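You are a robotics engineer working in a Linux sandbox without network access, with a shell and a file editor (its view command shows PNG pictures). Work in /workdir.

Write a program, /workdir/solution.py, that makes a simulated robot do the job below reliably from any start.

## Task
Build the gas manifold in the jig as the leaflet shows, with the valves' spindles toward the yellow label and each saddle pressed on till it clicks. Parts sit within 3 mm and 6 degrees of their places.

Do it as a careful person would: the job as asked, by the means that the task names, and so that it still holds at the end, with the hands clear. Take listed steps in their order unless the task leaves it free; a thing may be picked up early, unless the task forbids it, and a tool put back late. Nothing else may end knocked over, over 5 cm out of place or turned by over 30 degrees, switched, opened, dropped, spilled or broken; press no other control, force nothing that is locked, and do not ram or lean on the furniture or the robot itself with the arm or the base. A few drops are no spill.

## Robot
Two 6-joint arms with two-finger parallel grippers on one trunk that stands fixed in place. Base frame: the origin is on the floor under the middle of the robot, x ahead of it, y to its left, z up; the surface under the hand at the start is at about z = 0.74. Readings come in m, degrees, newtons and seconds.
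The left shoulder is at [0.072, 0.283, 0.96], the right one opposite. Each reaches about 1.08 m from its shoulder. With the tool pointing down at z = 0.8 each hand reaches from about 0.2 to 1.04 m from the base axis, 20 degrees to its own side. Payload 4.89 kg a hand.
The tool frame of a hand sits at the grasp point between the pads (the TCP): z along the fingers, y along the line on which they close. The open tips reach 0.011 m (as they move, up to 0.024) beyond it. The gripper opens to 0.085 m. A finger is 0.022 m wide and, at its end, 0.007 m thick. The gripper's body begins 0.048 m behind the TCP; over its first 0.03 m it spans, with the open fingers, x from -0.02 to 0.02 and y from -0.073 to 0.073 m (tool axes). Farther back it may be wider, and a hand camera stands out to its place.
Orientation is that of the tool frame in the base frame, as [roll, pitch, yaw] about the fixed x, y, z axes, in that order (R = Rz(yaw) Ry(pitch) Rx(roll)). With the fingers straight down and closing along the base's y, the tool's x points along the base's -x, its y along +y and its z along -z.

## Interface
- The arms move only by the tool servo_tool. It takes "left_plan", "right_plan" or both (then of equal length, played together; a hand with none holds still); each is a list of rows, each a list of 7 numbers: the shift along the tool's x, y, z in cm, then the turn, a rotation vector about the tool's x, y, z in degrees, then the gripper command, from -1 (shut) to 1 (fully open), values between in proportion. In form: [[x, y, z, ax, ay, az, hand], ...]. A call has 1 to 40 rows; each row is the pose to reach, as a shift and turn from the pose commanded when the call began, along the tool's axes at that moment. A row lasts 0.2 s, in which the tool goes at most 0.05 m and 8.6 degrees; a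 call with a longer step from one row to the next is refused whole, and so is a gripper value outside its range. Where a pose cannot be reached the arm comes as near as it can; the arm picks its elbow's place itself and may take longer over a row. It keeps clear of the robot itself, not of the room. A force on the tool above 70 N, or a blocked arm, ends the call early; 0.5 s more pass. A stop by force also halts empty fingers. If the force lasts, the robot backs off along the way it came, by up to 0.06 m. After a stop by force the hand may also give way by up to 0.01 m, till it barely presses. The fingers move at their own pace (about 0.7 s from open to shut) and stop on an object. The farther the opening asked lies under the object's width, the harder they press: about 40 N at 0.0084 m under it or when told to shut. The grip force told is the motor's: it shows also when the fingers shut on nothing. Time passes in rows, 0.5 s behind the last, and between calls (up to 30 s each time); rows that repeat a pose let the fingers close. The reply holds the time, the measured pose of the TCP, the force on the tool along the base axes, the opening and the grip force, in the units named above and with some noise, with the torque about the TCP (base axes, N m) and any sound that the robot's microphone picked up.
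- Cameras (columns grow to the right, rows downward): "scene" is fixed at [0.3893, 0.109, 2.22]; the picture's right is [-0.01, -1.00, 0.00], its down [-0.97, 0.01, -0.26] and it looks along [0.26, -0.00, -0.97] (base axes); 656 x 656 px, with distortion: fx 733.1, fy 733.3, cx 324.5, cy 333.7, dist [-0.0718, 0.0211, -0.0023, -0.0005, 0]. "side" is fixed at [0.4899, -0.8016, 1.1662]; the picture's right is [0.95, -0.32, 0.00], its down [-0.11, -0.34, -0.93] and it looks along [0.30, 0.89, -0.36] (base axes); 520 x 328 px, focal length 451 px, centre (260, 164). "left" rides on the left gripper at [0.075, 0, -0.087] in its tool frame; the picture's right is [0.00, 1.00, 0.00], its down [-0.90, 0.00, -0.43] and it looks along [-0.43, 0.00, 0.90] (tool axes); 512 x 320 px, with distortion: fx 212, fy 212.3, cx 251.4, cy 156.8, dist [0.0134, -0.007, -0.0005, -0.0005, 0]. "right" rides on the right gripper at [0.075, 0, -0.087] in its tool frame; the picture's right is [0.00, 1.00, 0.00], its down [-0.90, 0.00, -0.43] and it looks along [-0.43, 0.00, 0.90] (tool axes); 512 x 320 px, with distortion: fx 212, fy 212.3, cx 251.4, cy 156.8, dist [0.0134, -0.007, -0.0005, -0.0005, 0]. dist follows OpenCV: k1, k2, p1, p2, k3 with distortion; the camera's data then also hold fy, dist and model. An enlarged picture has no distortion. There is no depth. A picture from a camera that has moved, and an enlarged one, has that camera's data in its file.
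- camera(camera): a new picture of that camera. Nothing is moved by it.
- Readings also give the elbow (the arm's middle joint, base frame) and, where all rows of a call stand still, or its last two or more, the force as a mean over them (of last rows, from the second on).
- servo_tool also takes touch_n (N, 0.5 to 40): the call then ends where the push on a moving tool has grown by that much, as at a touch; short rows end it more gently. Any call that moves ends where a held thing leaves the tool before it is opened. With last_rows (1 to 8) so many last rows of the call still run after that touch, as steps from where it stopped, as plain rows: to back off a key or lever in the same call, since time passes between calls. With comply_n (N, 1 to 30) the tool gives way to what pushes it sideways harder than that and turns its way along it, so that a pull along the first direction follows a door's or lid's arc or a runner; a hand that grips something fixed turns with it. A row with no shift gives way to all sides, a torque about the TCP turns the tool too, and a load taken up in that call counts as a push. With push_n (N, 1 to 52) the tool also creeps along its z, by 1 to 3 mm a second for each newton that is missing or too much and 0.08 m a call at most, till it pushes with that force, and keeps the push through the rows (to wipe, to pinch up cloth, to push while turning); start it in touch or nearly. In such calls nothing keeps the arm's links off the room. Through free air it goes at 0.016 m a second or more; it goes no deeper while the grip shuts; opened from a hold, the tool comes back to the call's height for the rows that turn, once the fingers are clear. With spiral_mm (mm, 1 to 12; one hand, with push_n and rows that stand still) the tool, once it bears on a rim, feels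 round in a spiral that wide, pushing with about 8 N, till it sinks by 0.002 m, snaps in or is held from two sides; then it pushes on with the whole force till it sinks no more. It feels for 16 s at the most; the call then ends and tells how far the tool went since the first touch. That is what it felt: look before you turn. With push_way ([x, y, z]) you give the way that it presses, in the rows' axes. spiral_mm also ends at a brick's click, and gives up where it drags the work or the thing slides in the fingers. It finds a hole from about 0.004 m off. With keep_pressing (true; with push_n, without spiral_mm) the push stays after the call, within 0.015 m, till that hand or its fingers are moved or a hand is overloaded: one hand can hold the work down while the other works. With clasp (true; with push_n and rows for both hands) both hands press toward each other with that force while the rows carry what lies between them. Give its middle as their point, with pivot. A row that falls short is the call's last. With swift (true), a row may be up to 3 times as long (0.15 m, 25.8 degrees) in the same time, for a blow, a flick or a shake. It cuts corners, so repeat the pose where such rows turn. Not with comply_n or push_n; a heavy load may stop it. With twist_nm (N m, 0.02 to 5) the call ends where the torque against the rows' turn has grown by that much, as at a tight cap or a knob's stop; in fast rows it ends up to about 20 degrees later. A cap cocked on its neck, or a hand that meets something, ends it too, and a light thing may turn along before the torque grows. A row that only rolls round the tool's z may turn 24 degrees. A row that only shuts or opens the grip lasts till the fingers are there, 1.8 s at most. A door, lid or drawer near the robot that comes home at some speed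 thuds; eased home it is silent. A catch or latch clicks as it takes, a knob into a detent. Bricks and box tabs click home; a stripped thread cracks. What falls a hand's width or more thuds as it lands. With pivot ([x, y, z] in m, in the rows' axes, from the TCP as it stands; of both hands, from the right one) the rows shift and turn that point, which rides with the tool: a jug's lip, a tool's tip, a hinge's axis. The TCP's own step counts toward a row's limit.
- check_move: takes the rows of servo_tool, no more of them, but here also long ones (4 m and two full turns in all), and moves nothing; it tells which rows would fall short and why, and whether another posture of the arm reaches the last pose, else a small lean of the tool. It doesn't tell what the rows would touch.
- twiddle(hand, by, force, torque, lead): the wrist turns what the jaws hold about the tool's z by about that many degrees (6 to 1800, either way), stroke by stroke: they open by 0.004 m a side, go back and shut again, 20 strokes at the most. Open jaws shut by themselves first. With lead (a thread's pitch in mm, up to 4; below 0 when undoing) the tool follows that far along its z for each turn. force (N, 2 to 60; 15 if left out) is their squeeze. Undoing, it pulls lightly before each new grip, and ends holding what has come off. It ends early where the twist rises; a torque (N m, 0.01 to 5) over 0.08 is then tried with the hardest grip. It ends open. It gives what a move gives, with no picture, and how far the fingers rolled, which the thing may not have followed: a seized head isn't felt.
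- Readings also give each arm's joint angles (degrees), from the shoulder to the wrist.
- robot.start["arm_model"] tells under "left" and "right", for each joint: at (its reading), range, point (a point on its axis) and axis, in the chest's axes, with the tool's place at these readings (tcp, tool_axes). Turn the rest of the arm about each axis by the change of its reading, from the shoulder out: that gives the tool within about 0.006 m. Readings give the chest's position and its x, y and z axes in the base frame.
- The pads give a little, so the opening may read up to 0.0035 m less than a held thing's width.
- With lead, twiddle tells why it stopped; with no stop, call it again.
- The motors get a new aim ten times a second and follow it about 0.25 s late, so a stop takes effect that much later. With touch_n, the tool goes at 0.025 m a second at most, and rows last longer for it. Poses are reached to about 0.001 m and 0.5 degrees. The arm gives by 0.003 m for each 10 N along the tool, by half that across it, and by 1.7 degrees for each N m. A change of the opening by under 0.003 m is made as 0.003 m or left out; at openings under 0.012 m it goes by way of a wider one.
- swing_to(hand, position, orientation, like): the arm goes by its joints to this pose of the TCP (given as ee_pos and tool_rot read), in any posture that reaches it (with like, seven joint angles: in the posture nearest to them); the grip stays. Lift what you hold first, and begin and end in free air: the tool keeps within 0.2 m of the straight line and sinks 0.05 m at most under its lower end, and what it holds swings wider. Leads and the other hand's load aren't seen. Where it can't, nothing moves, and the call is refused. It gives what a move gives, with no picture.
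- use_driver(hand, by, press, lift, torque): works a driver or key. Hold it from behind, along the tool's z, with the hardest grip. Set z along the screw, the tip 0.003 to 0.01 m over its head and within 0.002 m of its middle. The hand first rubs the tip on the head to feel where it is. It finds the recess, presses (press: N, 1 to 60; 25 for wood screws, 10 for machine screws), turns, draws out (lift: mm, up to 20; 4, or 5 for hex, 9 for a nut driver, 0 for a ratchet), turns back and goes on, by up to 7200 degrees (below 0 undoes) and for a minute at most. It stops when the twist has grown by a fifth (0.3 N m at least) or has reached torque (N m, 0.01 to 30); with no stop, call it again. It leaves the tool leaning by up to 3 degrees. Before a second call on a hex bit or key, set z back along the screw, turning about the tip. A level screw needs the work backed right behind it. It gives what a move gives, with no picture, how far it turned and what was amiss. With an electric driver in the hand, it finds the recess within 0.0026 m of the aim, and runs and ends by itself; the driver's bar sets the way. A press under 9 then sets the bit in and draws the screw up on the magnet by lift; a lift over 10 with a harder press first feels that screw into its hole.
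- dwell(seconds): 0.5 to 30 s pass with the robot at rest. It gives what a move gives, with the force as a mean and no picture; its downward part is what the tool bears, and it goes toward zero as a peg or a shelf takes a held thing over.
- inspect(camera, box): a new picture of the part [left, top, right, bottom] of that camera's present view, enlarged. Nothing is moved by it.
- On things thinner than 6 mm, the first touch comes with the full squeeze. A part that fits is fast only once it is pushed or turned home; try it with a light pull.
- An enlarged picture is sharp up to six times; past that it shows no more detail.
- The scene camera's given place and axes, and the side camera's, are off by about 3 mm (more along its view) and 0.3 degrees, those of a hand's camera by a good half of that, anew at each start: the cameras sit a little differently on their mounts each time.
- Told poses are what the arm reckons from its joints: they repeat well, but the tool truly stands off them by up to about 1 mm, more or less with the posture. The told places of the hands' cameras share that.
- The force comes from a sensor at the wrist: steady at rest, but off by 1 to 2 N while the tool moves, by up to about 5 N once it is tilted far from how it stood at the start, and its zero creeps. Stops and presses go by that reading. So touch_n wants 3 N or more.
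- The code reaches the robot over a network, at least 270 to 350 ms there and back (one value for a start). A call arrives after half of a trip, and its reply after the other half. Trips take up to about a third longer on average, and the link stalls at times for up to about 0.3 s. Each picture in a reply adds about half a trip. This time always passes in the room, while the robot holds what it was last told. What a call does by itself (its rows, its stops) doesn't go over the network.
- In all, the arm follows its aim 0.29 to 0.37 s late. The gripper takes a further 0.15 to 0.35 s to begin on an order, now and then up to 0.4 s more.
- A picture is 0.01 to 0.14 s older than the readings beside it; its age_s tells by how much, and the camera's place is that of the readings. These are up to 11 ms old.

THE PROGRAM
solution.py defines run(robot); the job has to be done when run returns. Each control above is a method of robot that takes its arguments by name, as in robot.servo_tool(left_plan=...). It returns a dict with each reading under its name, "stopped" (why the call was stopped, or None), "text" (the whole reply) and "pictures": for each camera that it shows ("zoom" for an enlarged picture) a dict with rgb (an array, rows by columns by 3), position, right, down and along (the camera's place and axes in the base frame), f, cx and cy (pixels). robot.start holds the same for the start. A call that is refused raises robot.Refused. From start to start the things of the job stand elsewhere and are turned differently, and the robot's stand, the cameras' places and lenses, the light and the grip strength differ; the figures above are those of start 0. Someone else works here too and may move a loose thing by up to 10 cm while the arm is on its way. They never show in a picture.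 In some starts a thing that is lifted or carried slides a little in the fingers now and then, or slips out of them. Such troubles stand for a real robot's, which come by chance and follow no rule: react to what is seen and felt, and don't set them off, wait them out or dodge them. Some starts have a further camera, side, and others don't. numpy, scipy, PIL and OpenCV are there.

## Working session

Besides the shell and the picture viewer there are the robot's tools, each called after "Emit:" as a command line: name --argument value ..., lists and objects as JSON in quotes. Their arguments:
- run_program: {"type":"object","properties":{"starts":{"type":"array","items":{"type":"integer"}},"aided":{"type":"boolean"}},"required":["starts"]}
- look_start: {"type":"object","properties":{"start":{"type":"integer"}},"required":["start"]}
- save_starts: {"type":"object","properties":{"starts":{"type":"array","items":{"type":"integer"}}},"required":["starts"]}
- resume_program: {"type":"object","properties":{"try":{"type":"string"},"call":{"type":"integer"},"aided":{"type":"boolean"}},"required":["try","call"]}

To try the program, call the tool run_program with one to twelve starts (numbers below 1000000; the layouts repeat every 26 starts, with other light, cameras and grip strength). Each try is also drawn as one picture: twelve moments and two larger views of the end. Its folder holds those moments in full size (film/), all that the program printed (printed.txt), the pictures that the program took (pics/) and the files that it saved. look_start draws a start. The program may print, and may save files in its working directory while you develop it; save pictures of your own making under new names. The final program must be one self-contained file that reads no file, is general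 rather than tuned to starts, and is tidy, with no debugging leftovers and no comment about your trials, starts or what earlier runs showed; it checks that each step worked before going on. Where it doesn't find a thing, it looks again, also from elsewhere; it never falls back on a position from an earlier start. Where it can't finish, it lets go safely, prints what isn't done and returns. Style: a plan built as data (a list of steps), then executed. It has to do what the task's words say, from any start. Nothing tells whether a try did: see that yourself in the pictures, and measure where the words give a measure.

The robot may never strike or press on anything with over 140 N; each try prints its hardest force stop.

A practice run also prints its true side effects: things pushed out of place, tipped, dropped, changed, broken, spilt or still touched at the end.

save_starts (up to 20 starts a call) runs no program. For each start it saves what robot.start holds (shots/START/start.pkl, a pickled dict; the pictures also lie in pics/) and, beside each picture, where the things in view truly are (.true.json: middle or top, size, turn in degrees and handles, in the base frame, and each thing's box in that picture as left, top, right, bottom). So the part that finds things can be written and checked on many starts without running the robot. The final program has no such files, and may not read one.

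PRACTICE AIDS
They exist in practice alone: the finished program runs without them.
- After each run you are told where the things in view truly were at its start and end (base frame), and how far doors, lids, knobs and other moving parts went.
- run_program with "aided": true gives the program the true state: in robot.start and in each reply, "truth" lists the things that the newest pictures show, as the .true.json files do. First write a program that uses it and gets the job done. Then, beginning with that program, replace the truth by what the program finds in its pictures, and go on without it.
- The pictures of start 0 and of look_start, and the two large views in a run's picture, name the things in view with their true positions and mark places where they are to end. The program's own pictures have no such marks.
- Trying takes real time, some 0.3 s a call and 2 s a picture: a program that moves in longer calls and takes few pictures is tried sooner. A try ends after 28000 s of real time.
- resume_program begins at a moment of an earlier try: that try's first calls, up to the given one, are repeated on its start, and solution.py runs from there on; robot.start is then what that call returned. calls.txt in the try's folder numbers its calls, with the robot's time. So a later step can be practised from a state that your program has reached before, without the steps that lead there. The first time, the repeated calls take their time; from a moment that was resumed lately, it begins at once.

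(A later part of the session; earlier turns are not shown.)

```bash
cd /workdir; d=$(ls -d runs/*_start0 | tail -1); echo $d; grep -v '^   #' $d/log.txt | cut -c1-130 | head -150
```

```text
runs/010_start0
calib left [ 2.89 -1.54 -2.82] 0.39
calib right [-2.54 -2.43  0.85] 0.4
 big leaflet 1.06 [1055.  130.]
 big jig 1.04 [831.  94.]
 big seal board 0.3 [1226. -335.]
 big seal board 0.31 [1173. -354.]
 big seal board 1.0 [ 933. -296.]
 big pipe 0.99 [689.  12.]
 small seal 1.13 [ 929. -316.  760.]
 small seal 1.1 [ 921. -357.  760.]
 small seal 1.1 [ 936. -275.  760.]
 small seal 1.08 [ 943. -234.  760.]
 small valve 1.26 [719. 381. 740.]
 small valve 1.14 [900. 550. 740.]
 small valve 1.09 [896. 383. 740.]
 small valve 1.07 [1067.  411.  740.]
 small saddle 1.02 [ 927. -118.  748.]
 small saddle 0.84 [956.  38. 748.]
 small saddle 0.91 [936. -30. 748.]
 small saddle 0.99 [ 676. -199.  748.]
 small valve 0.34 [1074.  339.  753.]
LEG t 11.6 valve 1 in its nest L [896. 383.] w 26.0 c 1.7 tilt [ 0. -0.] 
 look valve 1.41 [-1.   4.7 -0.3] [-0.1 -0.  -0.5]
 shut 26.0 33.9 [-0.9 -0.5  0.2]
 hand 1.07 [ 0.   0.1 -0.6] [0.1 0.1 0.4] 26.0
 look jig 1.0 [ 0.4 -0.5  0.6] [-0.  -0.  -0.1]
 lowered True [-0.3 -0.3  7.6] [-0.4, -0.1, -0.4]
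 look valve 1.2 [-0.5  4.   2.9] [-23.6   0.2   0.1]
LEG t 49.7 valve 1 in its nest L [831. 203.] w 69.3 c 5.1 tilt [ 6. 30.] 
 look valve 1.24 [-0.1 -0.1 -0.1] [-0.1 -0.   0. ]
 shut 70.0 38.7 [0.2 0.1 0.1]
 hand 1.41 [-0.1  0.2  0. ] [-0.3 -0.4 -0.4] 70.0
 look jig 1.04 [-0.1  0.4 -0.2] [-0.   0.  -0.1]
 lowered False [ 0.2 -0.3 -0.5] [1.0, 0.5, 2.1]
 look valve 1.45 [ 0.1 -0.5 -0.1] [-0.3  0.  -0. ]
LEG t 73.7 valve 2 in its nest L [718. 385.] w 26.0 c 1.7 tilt [ 0. -0.] 
 look valve 1.24 [-1.   1.3 -0.6] [-0.1 -0.1 -0.4]
 shut 26.0 36.2 [-0.   0.3  0.3]
 hand 1.16 [0.1 0.1 2.6] [ 0.1 -2.   0.1] 26.0
 look jig 0.95 [ 0.3  0.3 -0.2] [-0.  -0.   0.1]
 lowered False [-0.  -0.2  0. ] [-0.6, -0.5, 1.6]
 look valve 1.12 [ 0.2 -0.4 -0.1] [-0.2  0.4 -0.3]
LEG t 108.8 valve 3 in its nest L [898. 556.] w 26.0 c 1.7 tilt [-0. -0.] 
 look valve 1.14 [0.6 0.2 0.4] [-0.1  0.1  0.5]
 shut 26.0 35.9 [0.3 0.1 0.4]
 hand 1.06 [0.3 0.1 0.1] [0.2 0.3 0.1] 26.0
 look jig 0.89 [ 0.2 -0.2  0.1] [-0.  -0.  -0.1]
 lowered False [ 0.  -0.  -0.4] [-0.4, 0.5, 2.2]
 look valve 1.17 [ 0.  -0.1 -0.1] [-0.   0.4 -0.5]
LEG t 135.5 valve 4 in its nest L [1066.  416.] w 8.06 c 8.6 tilt [30. 30.] 
 look valve 1.32 [ 0.1  0.3 -0.3] [ 0.1  0.  -0.4]
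 shut 8.0 39.6 [ 0.6 -0.1 -0. ]
 hand 0.99 [ 0.   0.1 -0.2] [ 0.  -0.3  0.3] 8.0
 look jig 0.85 [0.6 0.  0.4] [ 0.  -0.  -0.2]
 lowered True [-0.2 -0.6  2.1] [-2.6, 0.6, -1.8]
 look valve 1.38 [-0.2  0.  -0.4] [ 0.4 -0.6  0.4]
LEG t 162.8 seal 1 on its spigot R [ 920. -351.] w 15.1 c 3.2 tilt [30. 30.] 
 look seal 1.19 [ 0.2 -5.5  0.9] [ 0.   0.  -1.7]
 shut 15.6 6.7 [ 0.5  0.1 -0.5]
 hand 1.17 [ 4.8  2.7 -6.7] [-0.1 -3.5  0. ] 15.6
 look valve 0.89 [ 1.7 -0.5  2.5] [-0.  -0.2  0.3]
 lowered True [ 0.7 -0.1  6.6] [-0.4, -0.6, 1.4]
 look seal 1.03 [ 0.2 -0.2  5.6] [-2.1  2.3  0. ]
LEG t 204.6 seal 1 on its spigot L [834. 211.] w 15.1 c 1.0 tilt [1. 0.] 
 look seal 0.94 [-4.6  1.9 -3.3] [-0.   0.1  0.5]
LEG t 221.2 seal 1 on its spigot L [829. 212.] w 15.1 c 1.7 tilt [2. 0.] 
 look seal 0.98 [-0.1 -0.7 -1.6] [-0.   0.   1.1]
 shut 13.6 0.6 [-0.5  0.6 -1.4]
 hand 0.26 [-5.   1.4 -6.2] [ 0.  -7.4 -0.2] 13.3
TROUBLE the seal isn't in the fingers as it should be
 big seal board 0.29 [1227. -331.]
 big seal board 0.31 [1174. -349.]
 big seal board 0.98 [ 933. -293.]
 big pipe 0.98 [690.  17.]
 small seal 1.12 [ 928. -312.  760.]
 small seal 1.12 [ 936. -271.  760.]
 small seal 1.11 [ 944. -230.  760.]
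 small saddle 1.02 [ 927. -113.  748.]
 small saddle 0.83 [957.  43. 748.]
 small saddle 0.9 [937. -25. 748.]
 small saddle 0.99 [ 676. -194.  748.]
LEG t 246.0 seal 1 on its spigot R [ 936. -271.] w 15.1 c 3.2 tilt [30. 30.] 
 look seal 1.12 [-2.3 -3.   0.7] [ 0.1  0.1 -1.5]
 shut 12.4 2.9 [ 0.4 -0.6  0.2]
 hand 0.64 [ 3.3  3.8 -2.7] [-0.  -7.4 -0. ] 12.4
 look valve 0.63 [ 3.5 -0.2 -0.4] [ 0.  -0.1  7. ]
 lowered True [-0.5 -0.7 11.2] [-0.4, -0.9, 1.4]
 look seal 0.8 [-2.4 -0.3  6.5] [-0.2  1.   0.4]
LEG t 286.3 seal 1 on its spigot L [833. 211.] w 15.1 c 1.1 tilt [1. 0.] 
 look seal 0.78 [-3.5  2.2  0.7] [-0.  -0.   0.1]
LEG t 304.2 seal 1 on its spigot L [830. 213.] w 15.1 c 1.0 tilt [1. 0.] 
 look seal 0.81 [-0.1  0.2  0.6] [-0.  -0.   0.1]
 shut 15.6 6.9 [-0.1  0.2  0.2]
 hand 0.96 [0.1 0.3 0.6] [-0.2  0.4  0. ] 15.6
 look valve 1.2 [-1.4  0.2 -0.2] [-0.1 -0.2  0.1]
 lowered True [ 0.5 -0.3  6.1] [0.0, 0.7, 0.0]
 look seal 0.76 [0.8 0.9 4.8] [-0.4 -2.4 -1.1]
LEG t 329.4 seal 1 on its spigot L [832. 213.] w 15.1 c 1.4 tilt [17. 15.] 
 look seal 0.79 [-0.3  0.1  0.8] [ 0.  -0.   1.7]
 shut 14.8 3.7 [ 0.3  0.5 -0.6]
 hand 0.94 [ 1.   0.7 -1.2] [0.2 0.3 0. ] 14.8
 look valve 1.1 [-1.4  0.6 -0.2] [-0.  -0.1 -0.1]
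 lowered True [-0.3 -0.5  7. ] [-0.2, 0.4, -0.8]
 look seal 0.82 [-0.4  0.3  4.5] [ 0.3 -2.1  1.6]
LEG t 352.3 seal 1 on its spigot L [830. 212.] w 15.1 c 1.4 tilt [17. 15.] 
 look seal 0.74 [ 0.1 -0.1  0.8] [-0.  -0.   1.3]
 shut 15.1 5.2 [ 0.1  0.2 -0.1]
 hand 0.95 [ 1.2  0.7 -2. ] [0.  0.8 0. ] 15.1
 look valve 1.13 [-1.7  0.3  0.1] [-0.  -0.2  0. ]
 lowered True [0.4 0.5 9.6] [-0.3, 0.3, -1.5]
 look seal 0.72 [-1.4  1.   1.8] [ 4.6  8.4 -0.3]
LEG t 373.2 seal 1 on its spigot L [829. 213.] w 15.1 c 2.1 tilt [ 5. 15.] 
 look seal 0.72 [-0.2  0.1  1. ] [ 0.1  0.1 -2.9]
 shut 14.8 4.2 [ 0.3 -0.4  0. ]
 hand 0.93 [ 1.3  0.5 -2.8] [ 0.4 10.8  0. ] 14.8
 look valve 1.01 [-2.2  0.7  0.1] [ 0.  -0.2 -0. ]
 lowered True [ 0.4 -0.2  5.1] [-0.3, 0.9, -1.6]
 look seal 0.75 [0.3 0.2 5.3] [-1.   2.8 -0.1]
```

```bash
cd /workdir && wc -l dev/src/*.py dev/*.py && cat dev/src/10_geometry.py dev/src/20_shapes.py
```

```text
    78 dev/src/10_geometry.py
   202 dev/src/20_shapes.py
   211 dev/src/30_vision.py
   120 dev/src/40_kinds.py
   172 dev/src/50_bench.py
    87 dev/src/60_reach.py
   209 dev/src/70_planner.py
   125 dev/src/80_arm.py
   232 dev/src/90_work.py
  1436 dev/all.py
    92 dev/base0.py
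    11 dev/dbg.py
    42 dev/e1.py
    27 dev/e2.py
    21 dev/e3.py
    51 dev/e4.py
    36 dev/e5.py
     8 dev/ed.py
    96 dev/fit0.py
    13 dev/lib.py
    41 dev/m1.py
    49 dev/m2.py
    25 dev/m3.py
    21 dev/m4.py
    10 dev/s1.py
    17 dev/s2.py
    18 dev/s3.py
     6 dev/show.py
    13 dev/t1.py
    19 dev/t2.py
    40 dev/t3.py
    18 dev/t4.py
    18 dev/t5.py
  3564 total
"""Builds the gas manifold: four valves, four seals, the pipe and four saddles.

Things are found by matching their shapes to pictures, moved by legs that a small
planner picks (with a stop on the bench where one grip won't do), and looked at again
before they count as done. Lengths are in mm and angles in degrees; a pose is a 4 x 4
matrix in the base frame.
"""
from collections import namedtuple
from functools import lru_cache

import cv2
import numpy as np
from scipy.ndimage import gaussian_filter1d
from scipy.spatial import ConvexHull
from scipy.spatial.transform import Rotation

BENCH_Z = 740.0
BENCH_AREA = np.array([[540.0, -640.0], [1260.0, 760.0]])
UP = np.array([0.0, 0.0, 1.0])


class Trouble(Exception):
    """A step didn't go as planned; the bench has to be looked at again."""


# ---------------------------------------------------------------- geometry

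inv = np.linalg.inv


def unit(v):
    v = np.asarray(v, float)
    return v / (np.linalg.norm(v, axis=-1, keepdims=True) + 1e-12)


def frame(axes=np.eye(3), origin=(0, 0, 0)):
    pose = np.eye(4)
    pose[:3, :3], pose[:3, 3] = axes, origin
    return pose


def shift(x=0.0, y=0.0, z=0.0):
    return frame(origin=(x, y, z))


def turn(x=0.0, y=0.0, z=0.0):
    return frame(Rotation.from_rotvec([x, y, z], degrees=True).as_matrix())


def turned_about(pose, point, rotation):
    """The pose, turned by a rotation vector about a point in the base frame."""
    return shift(*point) @ turn(*rotation) @ shift(*-point) @ pose


def rotation_of(pose):
    return Rotation.from_matrix(pose[:3, :3]).as_rotvec(degrees=True)


def apply(pose, points):
    """Points carried by one pose, or by each of a stack of poses."""
    moved = points @ np.swapaxes(pose[..., :3, :3], -1, -2)
    return moved + (pose[:3, 3] if pose.ndim == 2 else pose[:, None, :3, 3])


def apart(a, b, point=np.zeros(3)):
    """Distance (at a point that both carry) and angle between two poses."""
    return (np.linalg.norm(apply(a, point) - apply(b, point)),
            np.linalg.norm(rotation_of(inv(a) @ b)))


def ramp(value, zero, one):
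    return np.clip((value - zero) / (one - zero), 0, 1)


def disc(radius):
    return cv2.getStructuringElement(cv2.MORPH_ELLIPSE, (2 * int(radius) + 1,) * 2)


# ---------------------------------------------------------------- shapes

GREEN, GOLD, RED, BLUE, DARK, PALE = range(6)
NO_COLOUR = -1
Solid = namedtuple("Solid", "quads normals edges edge_normals colours")


def loft(colour, loops, ring=False):
    """A solid whose skin runs through loops of points; a ring joins its last to its first."""
    loops = np.asarray(loops, float)
    if ring:
        loops = np.concatenate([loops, loops[:1]])
    else:
        caps = loops[[0, -1]].mean(1, keepdims=True).repeat(loops.shape[1], 1)
        loops = np.concatenate([caps[:1], loops, caps[1:]])
    for loops in (loops, loops[:, ::-1]):
        beside = np.roll(loops, -1, 1)
        quads = np.stack([loops[:-1], beside[:-1], beside[1:], loops[1:]], 2)
        normals = np.cross(quads[:, :, 2] - quads[:, :, 0], quads[:, :, 3] - quads[:, :, 1])
        if (normals * quads[:, :, 0]).sum() > 0:
            break
    normals = unit(normals)
    edges = np.concatenate([quads[:, :, [0, 1]], quads[:, :, [0, 3]]])
    pairs = np.concatenate([np.stack([normals, np.roll(normals, 1, k)], 2) for k in (0, 1)])
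    return Solid(quads.reshape(-1, 4, 3), normals.reshape(-1, 3), edges.reshape(-1, 2, 3),
                 pairs.reshape(-1, 2, 3), np.full(normals.size // 3, colour))


def section(axis, at, outline):
    """A flat outline, set across an axis (0, 1 or 2) at a place along it."""
    return np.insert(np.asarray(outline, float), axis, at, axis=1)


def rect(a, b, centre=(0, 0)):
    return np.array([(-a, -b), (a, -b), (a, b), (-a, b)]) + centre


def circle(radius, centre=(0, 0), sides=20):
    angles = np.arange(sides) * 2 * np.pi / sides
    return radius * np.stack([np.cos(angles), np.sin(angles)], 1) + centre


def prism(colour, axis, span, outline):
    return loft(colour, [section(axis, at, outline) for at in span])


def lathe(colour, axis, profile, centre=(0, 0), sides=20, ring=False):
    return loft(colour, [section(axis, at, circle(r, centre, sides)) for at, r in profile], ring)


def channel(colour, x, half_width, walls):
    """A U along x. Each wall is an (outer, inner) pair of (y, z) points, from a tip inward."""
    half = np.array(walls, float)
    return loft(colour, [[(x - half_width, *outer), (x + half_width, *outer),
                          (x + half_width, *inner), (x - half_width, *inner)]
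                         for outer, inner in np.concatenate([half, half[::-1] * [-1, 1]])])


class Shape:
    """A rigid thing made of coloured solids."""

    def __init__(self, *solids):
        self.quads, self.normals, self.edges, self.edge_normals, self.colours = (
            np.concatenate(field) for field in zip(*solids))
        self.creased = (self.edge_normals[:, 0] * self.edge_normals[:, 1]).sum(1) < 0.85
        self.lengths = np.linalg.norm(self.edges[:, 1] - self.edges[:, 0], axis=1)
        self.corners = np.unique(self.quads.reshape(-1, 3), axis=0)
        self.middle = (self.corners.min(0) + self.corners.max(0)) / 2
        self.radius = np.linalg.norm(self.corners - self.middle, axis=1).max()

    @lru_cache(None)
    def skin(self, step):
        """Points all over the surface, about a step apart."""
        points = []
        for a, b, c, d in self.quads:
            sides = np.linalg.norm([[b - a, c - d], [d - a, c - b]], axis=2).max(1)
            u, v = (np.linspace(0, 1, int(side / step) + 2)[:, None] for side in sides)
            near, far = a + u * (b - a), d + u * (c - d)
            points.append((near + v[:, None] * (far - near)).reshape(-1, 3))
        points = np.concatenate(points)
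        points = points[np.argsort(-np.linalg.norm(points - self.middle, axis=1))]
        return points[np.unique(np.round(points / step * 1.2), axis=0, return_index=True)[1]]

    def cast(self, eye, rays):
        """For rays from the eye: the multiple of each that hits the shape, and the colour hit."""
        depth = ((self.quads[:, 0] - eye) * self.normals).sum(1)
        front = depth < 0
        quads = self.quads[front] - eye
        inside = True
        for k in range(4):
            inside = inside & (rays @ np.cross(quads[:, k - 1], quads[:, k]).T <= 0)
        reach = np.where(inside, depth[front] / np.minimum(rays @ self.normals[front].T, -1e-9), np.inf)
        nearest = reach.min(1)
        return nearest, np.where(nearest < np.inf, self.colours[front][reach.argmin(1)], NO_COLOUR)

    def outline(self, eye, step):
        """Points, a step apart, and directions on the edges that may show from the eye."""
        front = np.einsum("ekj,ej->ek", self.edge_normals, eye - self.edges[:, 0]) > 0
        shown = np.flatnonzero((front[:, 0] != front[:, 1]) | (front[:, 0] & self.creased))
        ends = np.cumsum(self.lengths[shown])
        marks = np.arange(step / 2, ends[-1], step)
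        index = np.searchsorted(ends, marks)
        edges = self.edges[shown[index]]
        ways = unit(edges[:, 1] - edges[:, 0])
        return edges[:, 1] - ways * (ends[index] - marks)[:, None], ways


NESTS = (-112.5, -37.5, 37.5, 112.5)
PEGS = (-63, -21, 21, 63)
BOTH = (-1, 1)


def bevelled(a, b, bevel):
    return [(-a, bevel - b), (bevel - a, -b), (a - bevel, -b), (a, bevel - b),
            (a, b - bevel), (a - bevel, b), (bevel - a, b), (-a, b - bevel)]


def bent_tube(colour, radius, line):
    """A tube along a line of (x, z) points."""
    line = np.array([(x, 0, z) for x, z in line], float)
    across = np.cross(unit(np.gradient(line, axis=0)), [0, 1, 0])
    return loft(colour, [[point + a * side + [0, b, 0] for a, b in circle(radius)]
                         for point, side in zip(line, across)])


# The jig's x runs toward the pipe's inlet and its y away from the label. Each part is
# described as it sits in the jig, with z = 0 under it.
LABEL = prism(GOLD, 2, (8.2, 8.4), rect(55, 5, (0, -33)))
JIG = Shape(
    prism(DARK, 2, (0, 8.2), rect(204.6, 40.5)),
    LABEL,
    prism(PALE, 1, (-12, 12), [(-180.8, 8.2), (-190.9, 8.2), (-190.9, 67.8), (-184.8, 67.8), (-180.8, 62.8)]),
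    *(channel(PALE, 160 * side, 9, [((28, 59.1), (24.6, 59.1)), ((28, 53.2), (20.65, 53.2)),
                                    ((28, 8.2), (20.65, 44))]) for side in BOTH),
    *(loft(BLUE, [section(2, z, rect(19.7 - inset, 21.65 - inset, (x, 0)))
                  for z, inset in ((8.2, 0), (24, 0), (24, 3.55), (19.85, 6.1), (16, 6.1))])
      for x in NESTS))
BOARD = Shape(
    loft(PALE, [section(2, z, rect(84 - inset, 28 - inset)) for z, inset in ((0, 0), (6, 0), (8, 2))]),
    *(lathe(PALE, 2, [(8, 6), (20, 6)], (x, 0)) for x in PEGS))
LEAFLET = Shape(prism(PALE, 0, (-211, 211), [(0, 0), (153, 266), (155, 265), (2, 0)]),
                prism(PALE, 2, (0, 2), rect(211, 95, (0, 97))))
VALVE = Shape(
    loft(PALE, [section(2, z, bevelled(13 - inset, 14.7 - inset, 1.01 - inset))
                for z, inset in ((0, 1), (1, 0), (19, 0), (20, 1))]),
    prism(PALE, 0, (-11, 11), [(-10, 20), (10, 20), (10, 24.45), (8.3, 26), (-8.3, 26), (-10, 24.45)]),
    *(prism(PALE, 1, (9.5 * b, 13.5 * b), np.array([(8.6, 20), (12.5, 20), (12.5, 26), (10.95, 26), (8.6, 22.3)]) * [a, 1])
      for a in BOTH for b in BOTH),
    lathe(GOLD, 2, [(26, 4.03), (33.5, 4.03), (36, 2.9)]),
    lathe(DARK, 2, [(35.9, 2), (36.05, 2)]),
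    lathe(PALE, 1, [(-14.7, 5.3), (-20.7, 5.3)], (0, 14)),
    lathe(GOLD, 1, [(-20.7, 3.2), (-45.7, 3.2)], (0, 14)),
    lathe(GOLD, 1, [(14.7, 4.83), (23.6, 4.83)], (0, 14), sides=6))
SEAL = Shape(lathe(RED, 2, [(0, 4.6), (0, 7.55), (5, 7.55), (5, 4.6)], sides=24, ring=True))
PIPE = Shape(
    lathe(DARK, 0, [(-179.7, 8.95), (-171, 8.95)], (0, 11.1)),
    bent_tube(DARK, 8.12, [(-171, 11.1), (160, 11.1), (168, 11.3), (176, 14), (187, 23), (199, 39), (210, 46),
                           (220, 46), (231, 42.5), (242, 37), (252, 35)]),
    lathe(PALE, 0, [(252, 10), (269.6, 10)], (0, 35)),
    *(lathe(PALE, 0, [(x + 10.3 * side, 8.2), (x + 11.6 * side, 8.2)], (0, 11.1)) for x in NESTS for side in BOTH),
    *(prism(PALE, 2, (0, 2.2), rect(6.6, 19.55, (160 * side, 0))) for side in BOTH))
SADDLE = Shape(
    channel(GOLD, 0, 8, [((13.03, 0), (11.9, 0)), ((12.98, 2.5), (10.5, 2.5)), ((12.63, 21.9), (10.58, 21.9)),
                         ((12.03, 26), (9.3, 23.33)), ((6, 30.7), (4.65, 28.55))]),
    *(prism(DARK, 1, (12.7 * side, 13.05 * side), rect(4, 2.25, (0, 5.65))) for side in BOTH))


def tip_depth(opening):
    """How far the finger tips reach beyond the tool's origin."""
    return np.sqrt(57.5 ** 2 - (opening / 2 - 5.7) ** 2) - 33


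def finger_solids(opening, sections):
    """Both fingers' share of (z, half width, inner y, outer y) sections, y counted from the pads."""
    return [loft(DARK, [section(2, z, rect(half, (outer - inner) / 2, (0, side * (opening + inner + outer) / 2)))
                        for z, half, inner, outer in sections]) for side in BOTH]


def pads(opening):
    tip = tip_depth(opening)
    return Shape(*finger_solids(opening, [(tip, 11, 0, 6.7), (tip - 37.5, 11, 0, 6.7)]))


@lru_cache(None)
def fingers(opening):
    tip = tip_depth(opening)
    return Shape(*finger_solids(opening, [(tip, 11, 0, 7), (tip - 37.5, 11, 0, 7)]),
                 *finger_solids(opening, [(tip - 5, 8, 7, 12), (tip - 27, 8, 7, 14), (tip - 34, 15, 3, 18),
                                          (tip - 46, 19, 1, 28)]))


@lru_cache(None)
def hand_body(opening):
    half = opening / 2
    return Shape(
        loft(DARK, [section(2, z, rect(20, y)) for z, y in (
            (tip_depth(opening) - 46, half + 28), (-45, 42.5 + 0.72 * half), (-78, 61 + 0.28 * half))]),
        lathe(DARK, 2, [(-72, 30), (-90, 39), (-200, 42)], sides=12),
        prism(DARK, 2, (-115, -82), rect(28, 15, (67, 0))),
        prism(DARK, 2, (-115, -72), rect(13, 15, (-44, 0))))
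```

```bash
cd /workdir && cat dev/src/30_vision.py dev/src/40_kinds.py
```

```text
# ---------------------------------------------------------------- vision

EDGE_WAYS = 8
Placed = namedtuple("Placed", "shape pose")
Match = namedtuple("Match", "score pose")
Trace = namedtuple("Trace", "points pixels normals")


def colour_maps(rgb):
    """How much each pixel belongs to each of the colours."""
    r, g, b = np.moveaxis(rgb, 2, 0)
    total = r + g + b + 30
    warm, yellow = (r - g) / total, (g - b) / total
    blue = ramp(yellow, -0.05, -0.12)
    red = ramp(warm, 0.10, 0.20)
    green = ramp(warm, -0.05, -0.11) * (1 - blue)
    rest = (1 - blue) * (1 - red) * (1 - green)
    gold = rest * ramp(yellow, 0.03, 0.09)
    dark = rest * ramp(total, 330, 230)
    return np.stack([green, gold, red, blue, dark, (rest - dark) * ramp(yellow, 0.26, 0.12)])


def edge_maps(rgb):
    """How much of an edge lies near each pixel, for each direction of its normal."""
    smooth = cv2.GaussianBlur(rgb, (0, 0), 0.7)
    dx, dy = (cv2.Sobel(smooth, cv2.CV_32F, *order) / 8 for order in ((1, 0), (0, 1)))
    xx, yy, xy = (dx * dx).sum(2), (dy * dy).sum(2), (dx * dy).sum(2)
    weight = (xx + yy) / (xx + yy + 60) / (xx + yy + 1e-3) ** 3
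    maps = []
    for angle in np.arange(EDGE_WAYS) * np.pi / EDGE_WAYS:
        c, s = float(np.cos(angle)), float(np.sin(angle))
        edge = weight * (c * c * xx + 2 * c * s * xy + s * s * yy) ** 3
        maps.append(cv2.GaussianBlur(edge, (0, 0), 0.7) - 0.5 * cv2.GaussianBlur(edge, (0, 0), 5))
    return np.stack(maps) / 0.7


class Picture:
    """An undistorted picture with its camera's pose."""

    def __init__(self, rgb, pose, focal, centre):
        self.rgb, self.pose, self.focal = np.asarray(rgb, np.float32), pose, focal
        self.centre, self.eye = np.asarray(centre, float), pose[:3, 3]
        self.size = np.array(self.rgb.shape[1::-1])
        self.reductions, self.layers = {}, None

    @classmethod
    def from_reply(cls, data, pose=None):
        if pose is None:
            axes = Rotation.from_matrix(np.array([data["right"], data["down"], data["along"]]).T)
            pose = frame(axes.as_matrix(), np.array(data["position"]) * 1000)
        return cls(data["rgb"], pose, data["f"], (data["cx"], data["cy"]))

    def project(self, points):
        local = (points - self.eye) @ self.pose[:3, :3]
        return local[..., :2] / np.maximum(local[..., 2:], 1) * self.focal + self.centre

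    def rays(self, pixels):
        flat = (pixels - self.centre) / self.focal
        return np.insert(flat, 2, 1, axis=-1) @ self.pose[:3, :3].T

    def on_plane(self, pixels, point, normal=UP):
        rays = self.rays(pixels)
        return self.eye + rays * ((point - self.eye) @ normal / (rays @ normal))[..., None]

    def grain(self, point):
        """The size of a pixel at a point."""
        return max((point - self.eye) @ self.pose[:3, 2], 1) / self.focal

    def holds(self, pixels, margin=3):
        return ((pixels >= margin) & (pixels < self.size - margin)).all(-1)

    def reduced(self, point, grain):
        """This picture, shrunk till a pixel covers about that grain at the point."""
        level = max(0, round(3 * np.log2(grain / self.grain(point))))
        if level not in self.reductions:
            scale = 2 ** (-level / 3)
            rgb = cv2.resize(self.rgb, None, fx=scale, fy=scale, interpolation=cv2.INTER_AREA)
            small = Picture(rgb, self.pose, self.focal * scale, (self.centre + 0.5) * scale - 0.5)
            small.layers = np.concatenate([colour_maps(rgb), edge_maps(rgb)])
            self.reductions[level] = small
        return self.reductions[level]

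    def cast(self, things, rays):
        """Reach and colour of the first of the things that each ray meets."""
        reach, colour = np.full(len(rays), np.inf), np.full(len(rays), NO_COLOUR)
        for thing in things:
            hit, tint = thing.shape.cast(apply(inv(thing.pose), self.eye), rays @ thing.pose[:3, :3])
            reach, colour = np.minimum(reach, hit), np.where(hit < reach, tint, colour)
        return reach, colour

    def trace(self, thing, others, spacing):
        """The points of a thing's edges that show in this picture, some pixels apart."""
        step = spacing * self.grain(apply(thing.pose, thing.shape.middle))
        points, ways = thing.shape.outline(apply(inv(thing.pose), self.eye), step)
        points, ways = apply(thing.pose, points), ways @ thing.pose[:3, :3].T
        pixels = self.project(points)
        keep = np.flatnonzero(self.holds(pixels))
        rays = points[keep] - self.eye
        keep = keep[self.cast([thing, *others], rays)[0] > 1 - 0.4 / np.linalg.norm(rays, axis=1)]
        along = unit(self.project(points[keep] + 0.1 * ways[keep]) - pixels[keep])
        return Trace(points[keep], pixels[keep], along[:, ::-1] * [1, -1])

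    def silhouette(self, things, margin=0):
        mask = np.zeros(self.size[::-1], np.uint8)
        for thing in things:
            for quad in self.project(apply(thing.pose, thing.shape.quads)):
                cv2.fillConvexPoly(mask, np.round(quad).astype(np.int32), 1)
        return cv2.dilate(mask, disc(margin)) > 0

    def template(self, thing, others):
        """Layers, pixels and weights whose weighted sum tells how well the thing shows:
        half of it from edges, half from the change of colour across them."""
        _, pixels, normals = self.trace(thing, others, 2.5)
        if len(pixels) < 12:
            return []
        ways = np.round(np.arctan2(normals[:, 1], normals[:, 0]) / np.pi * EDGE_WAYS).astype(int)
        sides = np.stack([pixels + 1.2 * normals, pixels - 1.2 * normals])
        colours = self.cast([thing, *others], self.rays(sides.reshape(-1, 2)))[1].reshape(2, -1)
        terms = [(6 + ways % EDGE_WAYS, pixels, np.full(len(ways), 0.5 / len(ways)))]
        borders = {colour: (colours == colour) & (colours[::-1] != colour) for colour in set(thing.shape.colours)}
        total = sum(np.sqrt(border.sum()) for border in borders.values())
        for colour, border in borders.items():
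            count = border.sum()
            if count:
                weight = np.full(count, 0.5 / np.sqrt(count) / total)
                terms += [(np.full(count, colour), sides[border], weight),
                          (np.full(count, colour), sides[::-1][border], -weight)]
        layers, places, weights = (np.concatenate(field) for field in zip(*terms))
        return list(zip(layers.tolist(), np.round(places).astype(int).tolist(), weights.tolist()))


def search(picture, shape, poses, radius, grain, others=(), normal=UP):
    """Slides the shape, from each of the poses, over a plane to where it shows best.
    Returns the matches, the best first."""
    middle = apply(poses[0], shape.middle)
    view = picture.reduced(middle, grain)
    reach = int(np.ceil(radius / view.grain(middle)))
    width, height = view.size
    matches = []
    for pose in poses:
        scores = np.zeros((2 * reach + 1,) * 2, np.float32)
        for layer, (u, v), weight in view.template(Placed(shape, pose), others):
            left, top = max(u - reach, 0), max(v - reach, 0)
            right, bottom = min(u + reach + 1, width), min(v + reach + 1, height)
            scores[top - v + reach:bottom - v + reach, left - u + reach:right - u + reach] += (
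                weight * view.layers[layer, top:bottom, left:right])
        row, column = np.unravel_index(scores.argmax(), scores.shape)
        middle = apply(pose, shape.middle)
        found = view.on_plane(view.project(middle) + [column - reach, row - reach], middle, normal)
        matches.append(Match(float(scores[row, column]), shift(*found - middle) @ pose))
    return sorted(matches, key=lambda match: -match.score)


def edges_near(rgb, pixels, normals, reach):
    """Offsets along the normals, and strengths, of the edges near the pixels."""
    steps = np.arange(-reach - 3, reach + 4)
    line = pixels[:, None] + normals[:, None] * steps[:, None]
    beside = normals[:, None, ::-1] * [1.5, -1.5]
    profile = sum(cv2.remap(rgb, (line + k * beside).astype(np.float32), None, cv2.INTER_LINEAR,
                            borderMode=cv2.BORDER_REPLICATE) for k in (-1, 0, 1)) / 3
    slope = np.linalg.norm(gaussian_filter1d(profile, 1.0, axis=1, order=1), axis=2)[:, 2:-2]
    before, here, after = slope[:, :-2], slope[:, 1:-1], slope[:, 2:]
    peak = (here > before) & (here >= after) & (here > 2.5)
    fraction = 0.5 * (before - after) / np.where(peak, before - 2 * here + after, 1)
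    return steps[3:-3] + fraction * peak, peak * here / (here + 10)


def refine(pictures, shape, pose, slack, grain, others=(), axes=np.eye(3), about=None):
    """Fits the shape's edges to those of the pictures. The slack tells how far the pose may
    be off: three shifts and three turns, along the axes, about a point of the shape."""
    about = shape.middle if about is None else about
    stiffness = np.diag(10 / np.array(slack, float) ** 2)
    moved = np.zeros(6)
    for blur in (1.5, 1.0, 0.6, 0.3, 0.2):
        pivot = apply(pose, about)
        jacobians, observations = [], []
        for picture in pictures:
            points, pixels, normals = picture.trace(Placed(shape, pose), others, 3)
            if len(points) < 12:
                continue
            motions = [*axes.T, *(np.cross(np.radians(axis), points - pivot) for axis in axes.T)]
            jacobians.append(np.stack([((picture.project(points + 0.01 * motion) - pixels) * normals).sum(1) * 100
                                       for motion in motions], 1))
            spread = max(0.9, blur * grain / picture.grain(pivot))
            observations.append((*edges_near(picture.rgb, pixels, normals, int(3 * spread) + 2), spread))
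        step = np.zeros(6)
        for _ in range(10):
            hessian, gradient = stiffness.copy(), -stiffness @ moved
            for jacobian, (offsets, strengths, spread) in zip(jacobians, observations):
                votes = strengths * np.exp(-0.5 * ((offsets - (jacobian @ step)[:, None]) / spread) ** 2)
                support = votes.sum(1) + 0.15
                hessian += jacobian.T @ (jacobian * (1 - 0.15 / support)[:, None])
                gradient += jacobian.T @ ((votes * offsets).sum(1) / support)
            step = np.linalg.solve(hessian, gradient)
        moved += step
        pose = shift(*axes @ step[:3]) @ turned_about(pose, pivot, axes @ step[3:])
    return pose


def locate(picture, kind, poses, radius, slack, others=(), axes=np.eye(3), normal=UP, about=None, tries=2):
    """Searches from the poses, fits the best finds and returns the best match.
    A score of 1 is that of a thing of this kind in plain view."""
    shape, grain = kind.shape, kind.grain
    matches = []
    for _, pose in search(picture, shape, poses, radius, grain, others, normal)[:tries]:
        pose = search(picture, shape, [pose], min(radius, 4 * grain), grain, others, normal)[0].pose
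        pose = refine([picture], shape, pose, slack, grain, others, axes, about)
        matches.append(Match(search(picture, shape, [pose], 0, grain, others)[0].score / kind.plain, pose))
    return max(matches, key=lambda match: match.score)


# ---------------------------------------------------------------- kinds of things

Hold = namedtuple("Hold", "axis centre width size cover cost")
Grips = namedtuple("Grips", "poses widths costs families")


def rest_poses(shape, balance, twins):
    """The ways a shape can lie on the bench, steadiest first, each with the angle at which it tips."""
    rests = []
    for plane in np.unique(ConvexHull(shape.corners).equations.round(4), axis=0):
        lying = frame(Rotation.align_vectors([UP], [-plane[:3]])[0].as_matrix())
        lying = shift(*-apply(lying, shape.middle)[:2], -plane[3]) @ lying
        corners, centre = apply(lying, shape.corners), apply(lying, balance)
        foot = cv2.convexHull(corners[corners[:, 2] < 0.5, :2].astype(np.float32))
        margin = cv2.pointPolygonTest(foot, centre[:2].tolist(), True)
        rests.append((np.degrees(np.arctan2(margin, centre[2])), lying))
    kept = []
    for tipping, lying in sorted(rests, key=lambda rest: -rest[0]):
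        if tipping > 10 and all((lying @ twin)[2, :3] @ other[2, :3] < 0.985 for twin in twins for _, other in kept):
            kept.append((tipping, lying))
    return kept


def grip_families(shape, hold):
    """For each way from which the hand can come to a hold: the tool poses, in the part's frame,
    whose pads meet its two faces and nothing else, and their costs."""
    skin = shape.skin(0.8) - hold.centre
    axis = unit(hold.axis)
    across = skin @ axis
    flat = skin - np.outer(across, axis)
    distance = np.linalg.norm(flat, axis=1)
    faces = [flat[(distance < hold.size) & (abs(across * side - hold.width / 2) < 0.35)] for side in BOTH]
    jutting = flat[(abs(across) > hold.width / 2 + 0.8) & (distance < 70)][::2]
    first = unit(np.cross(axis, UP if abs(axis[2]) < 0.9 else [1, 0, 0]))
    for angle in np.radians(np.arange(0, 360, 15)):
        z = np.cos(angle) * first + np.sin(angle) * np.cross(axis, first)
        x = np.cross(axis, z)
        deepest = min(14, 78 + (flat @ z)[abs(flat @ x) < 95].min())
        family = []
        for aside in (-8, -4, 0, 4, 8):
            full = 0
            for depth in np.arange(-4.5, deepest):
                if ((abs(jutting @ x - aside) < 12) & (jutting @ z < depth + 1)).any() or full > 3:
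                    break
                cover = min(((abs(face @ x - aside) < 10) & (face @ z < depth - 1)).mean() for face in faces)
                full += cover > 0.99
                if cover >= hold.cover:
                    family.append((hold.centre + aside * x + (depth - tip_depth(hold.width)) * z,
                                   hold.cost + 2 * (1 - cover) + abs(aside) / 16 - 0.08 * full))
        for side in BOTH if family else ():
            yield [(frame(np.stack([side * x, side * axis, z], 1), origin), cost) for origin, cost in family]


class Kind:
    """What is known of one kind of thing.

    grain: the size of detail by which it is recognised. plain: how well it matches in plain view.
    yaw_step: how finely its turn is searched. usual: how it lies at the start.
    twins: turns that leave it the same. holds: pairs of faces to grip it by.
    squeeze: how far under its width the fingers are sent.
    """

    def __init__(self, name, shape, grain, plain, yaw_step, usual=np.eye(4), twins=(np.eye(4),),
                 balance=None, holds=(), squeeze=10):
        self.name, self.shape, self.grain, self.plain, self.yaw_step = name, shape, grain, plain, yaw_step
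        self.twins, self.holds, self.squeeze = twins, holds, squeeze
        corners = apply(usual, shape.corners)
        self.usual = shift(*-apply(usual, shape.middle)[:2], -corners[:, 2].min()) @ usual
        self.rests = rest_poses(shape, np.array(balance, float), twins) if holds else []

    @lru_cache(None)
    def grips(self):
        found, known = [], np.zeros((0, 3, 3))
        for hold in self.holds:
            for family in grip_families(self.shape, hold):
                axes = family[0][0][:3, :3]
                if len(self.twins) == 1 or not (abs(known - axes).max((1, 2)) < 0.01).any():
                    known = np.concatenate([known, np.array(self.twins)[:, :3, :3] @ axes])
                    found += [(pose, hold.width, cost, len(known)) for pose, cost in family]
        return Grips(*(np.array(field) for field in zip(*found)))


def level(angle):
    return np.cos(np.radians(angle)), np.sin(np.radians(angle)), 0


JIG_KIND = Kind("jig", JIG, 2.0, 0.72, 3)
BOARD_KIND = Kind("seal board", BOARD, 2.0, 0.85, 5)
LEAFLET_KIND = Kind("leaflet", LEAFLET, 6.0, 0.8, 4)
VALVE_KIND = Kind(
    "valve", VALVE, 1.0, 0.5, 7.5, balance=(0, -1.5, 12),
    holds=[Hold((1, 0, 0), (0, 0, 13), 26, 14, 0.25, 0),
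           Hold((0, 1, 0), (0, -11.05, 14), 69.3, 6, 0.7, 4),
           *(Hold(level(angle), (0, 0, 30), 8.06, 3.6, 0.55, 6) for angle in range(0, 180, 18))])
SEAL_KIND = Kind(
    "seal", SEAL, 0.7, 0.8, 360, balance=(0, 0, 2.5),
    twins=[side @ turn(z=angle) for side in (np.eye(4), shift(z=5) @ turn(x=180)) for angle in range(0, 360, 15)],
    holds=[Hold((0, 1, 0), (0, 0, 2.5), 15.1, 4, 0.4, 0)], squeeze=1.5)
PIPE_KIND = Kind(
    "pipe", PIPE, 2.0, 0.7, 2, balance=(55, 0, 14),
    holds=[Hold((0, np.cos(roll), np.sin(roll)), (x, 0, 11.1), 16.24, 10, 0.6, abs(x - 60) / 15 + 4 * abs(roll))
           for x in (0, 60, 75) for roll in np.radians([0, -36, 36, -54, 54])])
SADDLE_KIND = Kind(
    "saddle", SADDLE, 0.9, 0.7, 10, usual=turn(y=90), twins=[np.eye(4), turn(z=180)], balance=(0, 0, 17.5),
    holds=[Hold((0, 1, 0), (0, 0, 16), 25.6, 14, 0.13, 0),
           Hold((1, 0, 0), (0, 0, 19), 16, 14, 0.4, 4),
           Hold((0, 0.615, 0.789), (0, -2, 14.17), 35.9, 10, 0.3, 5)])


class Thing:
    def __init__(self, kind, pose):
        self.kind, self.shape, self.pose = kind, kind.shape, pose
        self.built = False
        self.seen_close = False

    @property
    def middle(self):
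        return apply(self.pose, self.shape.middle)
```

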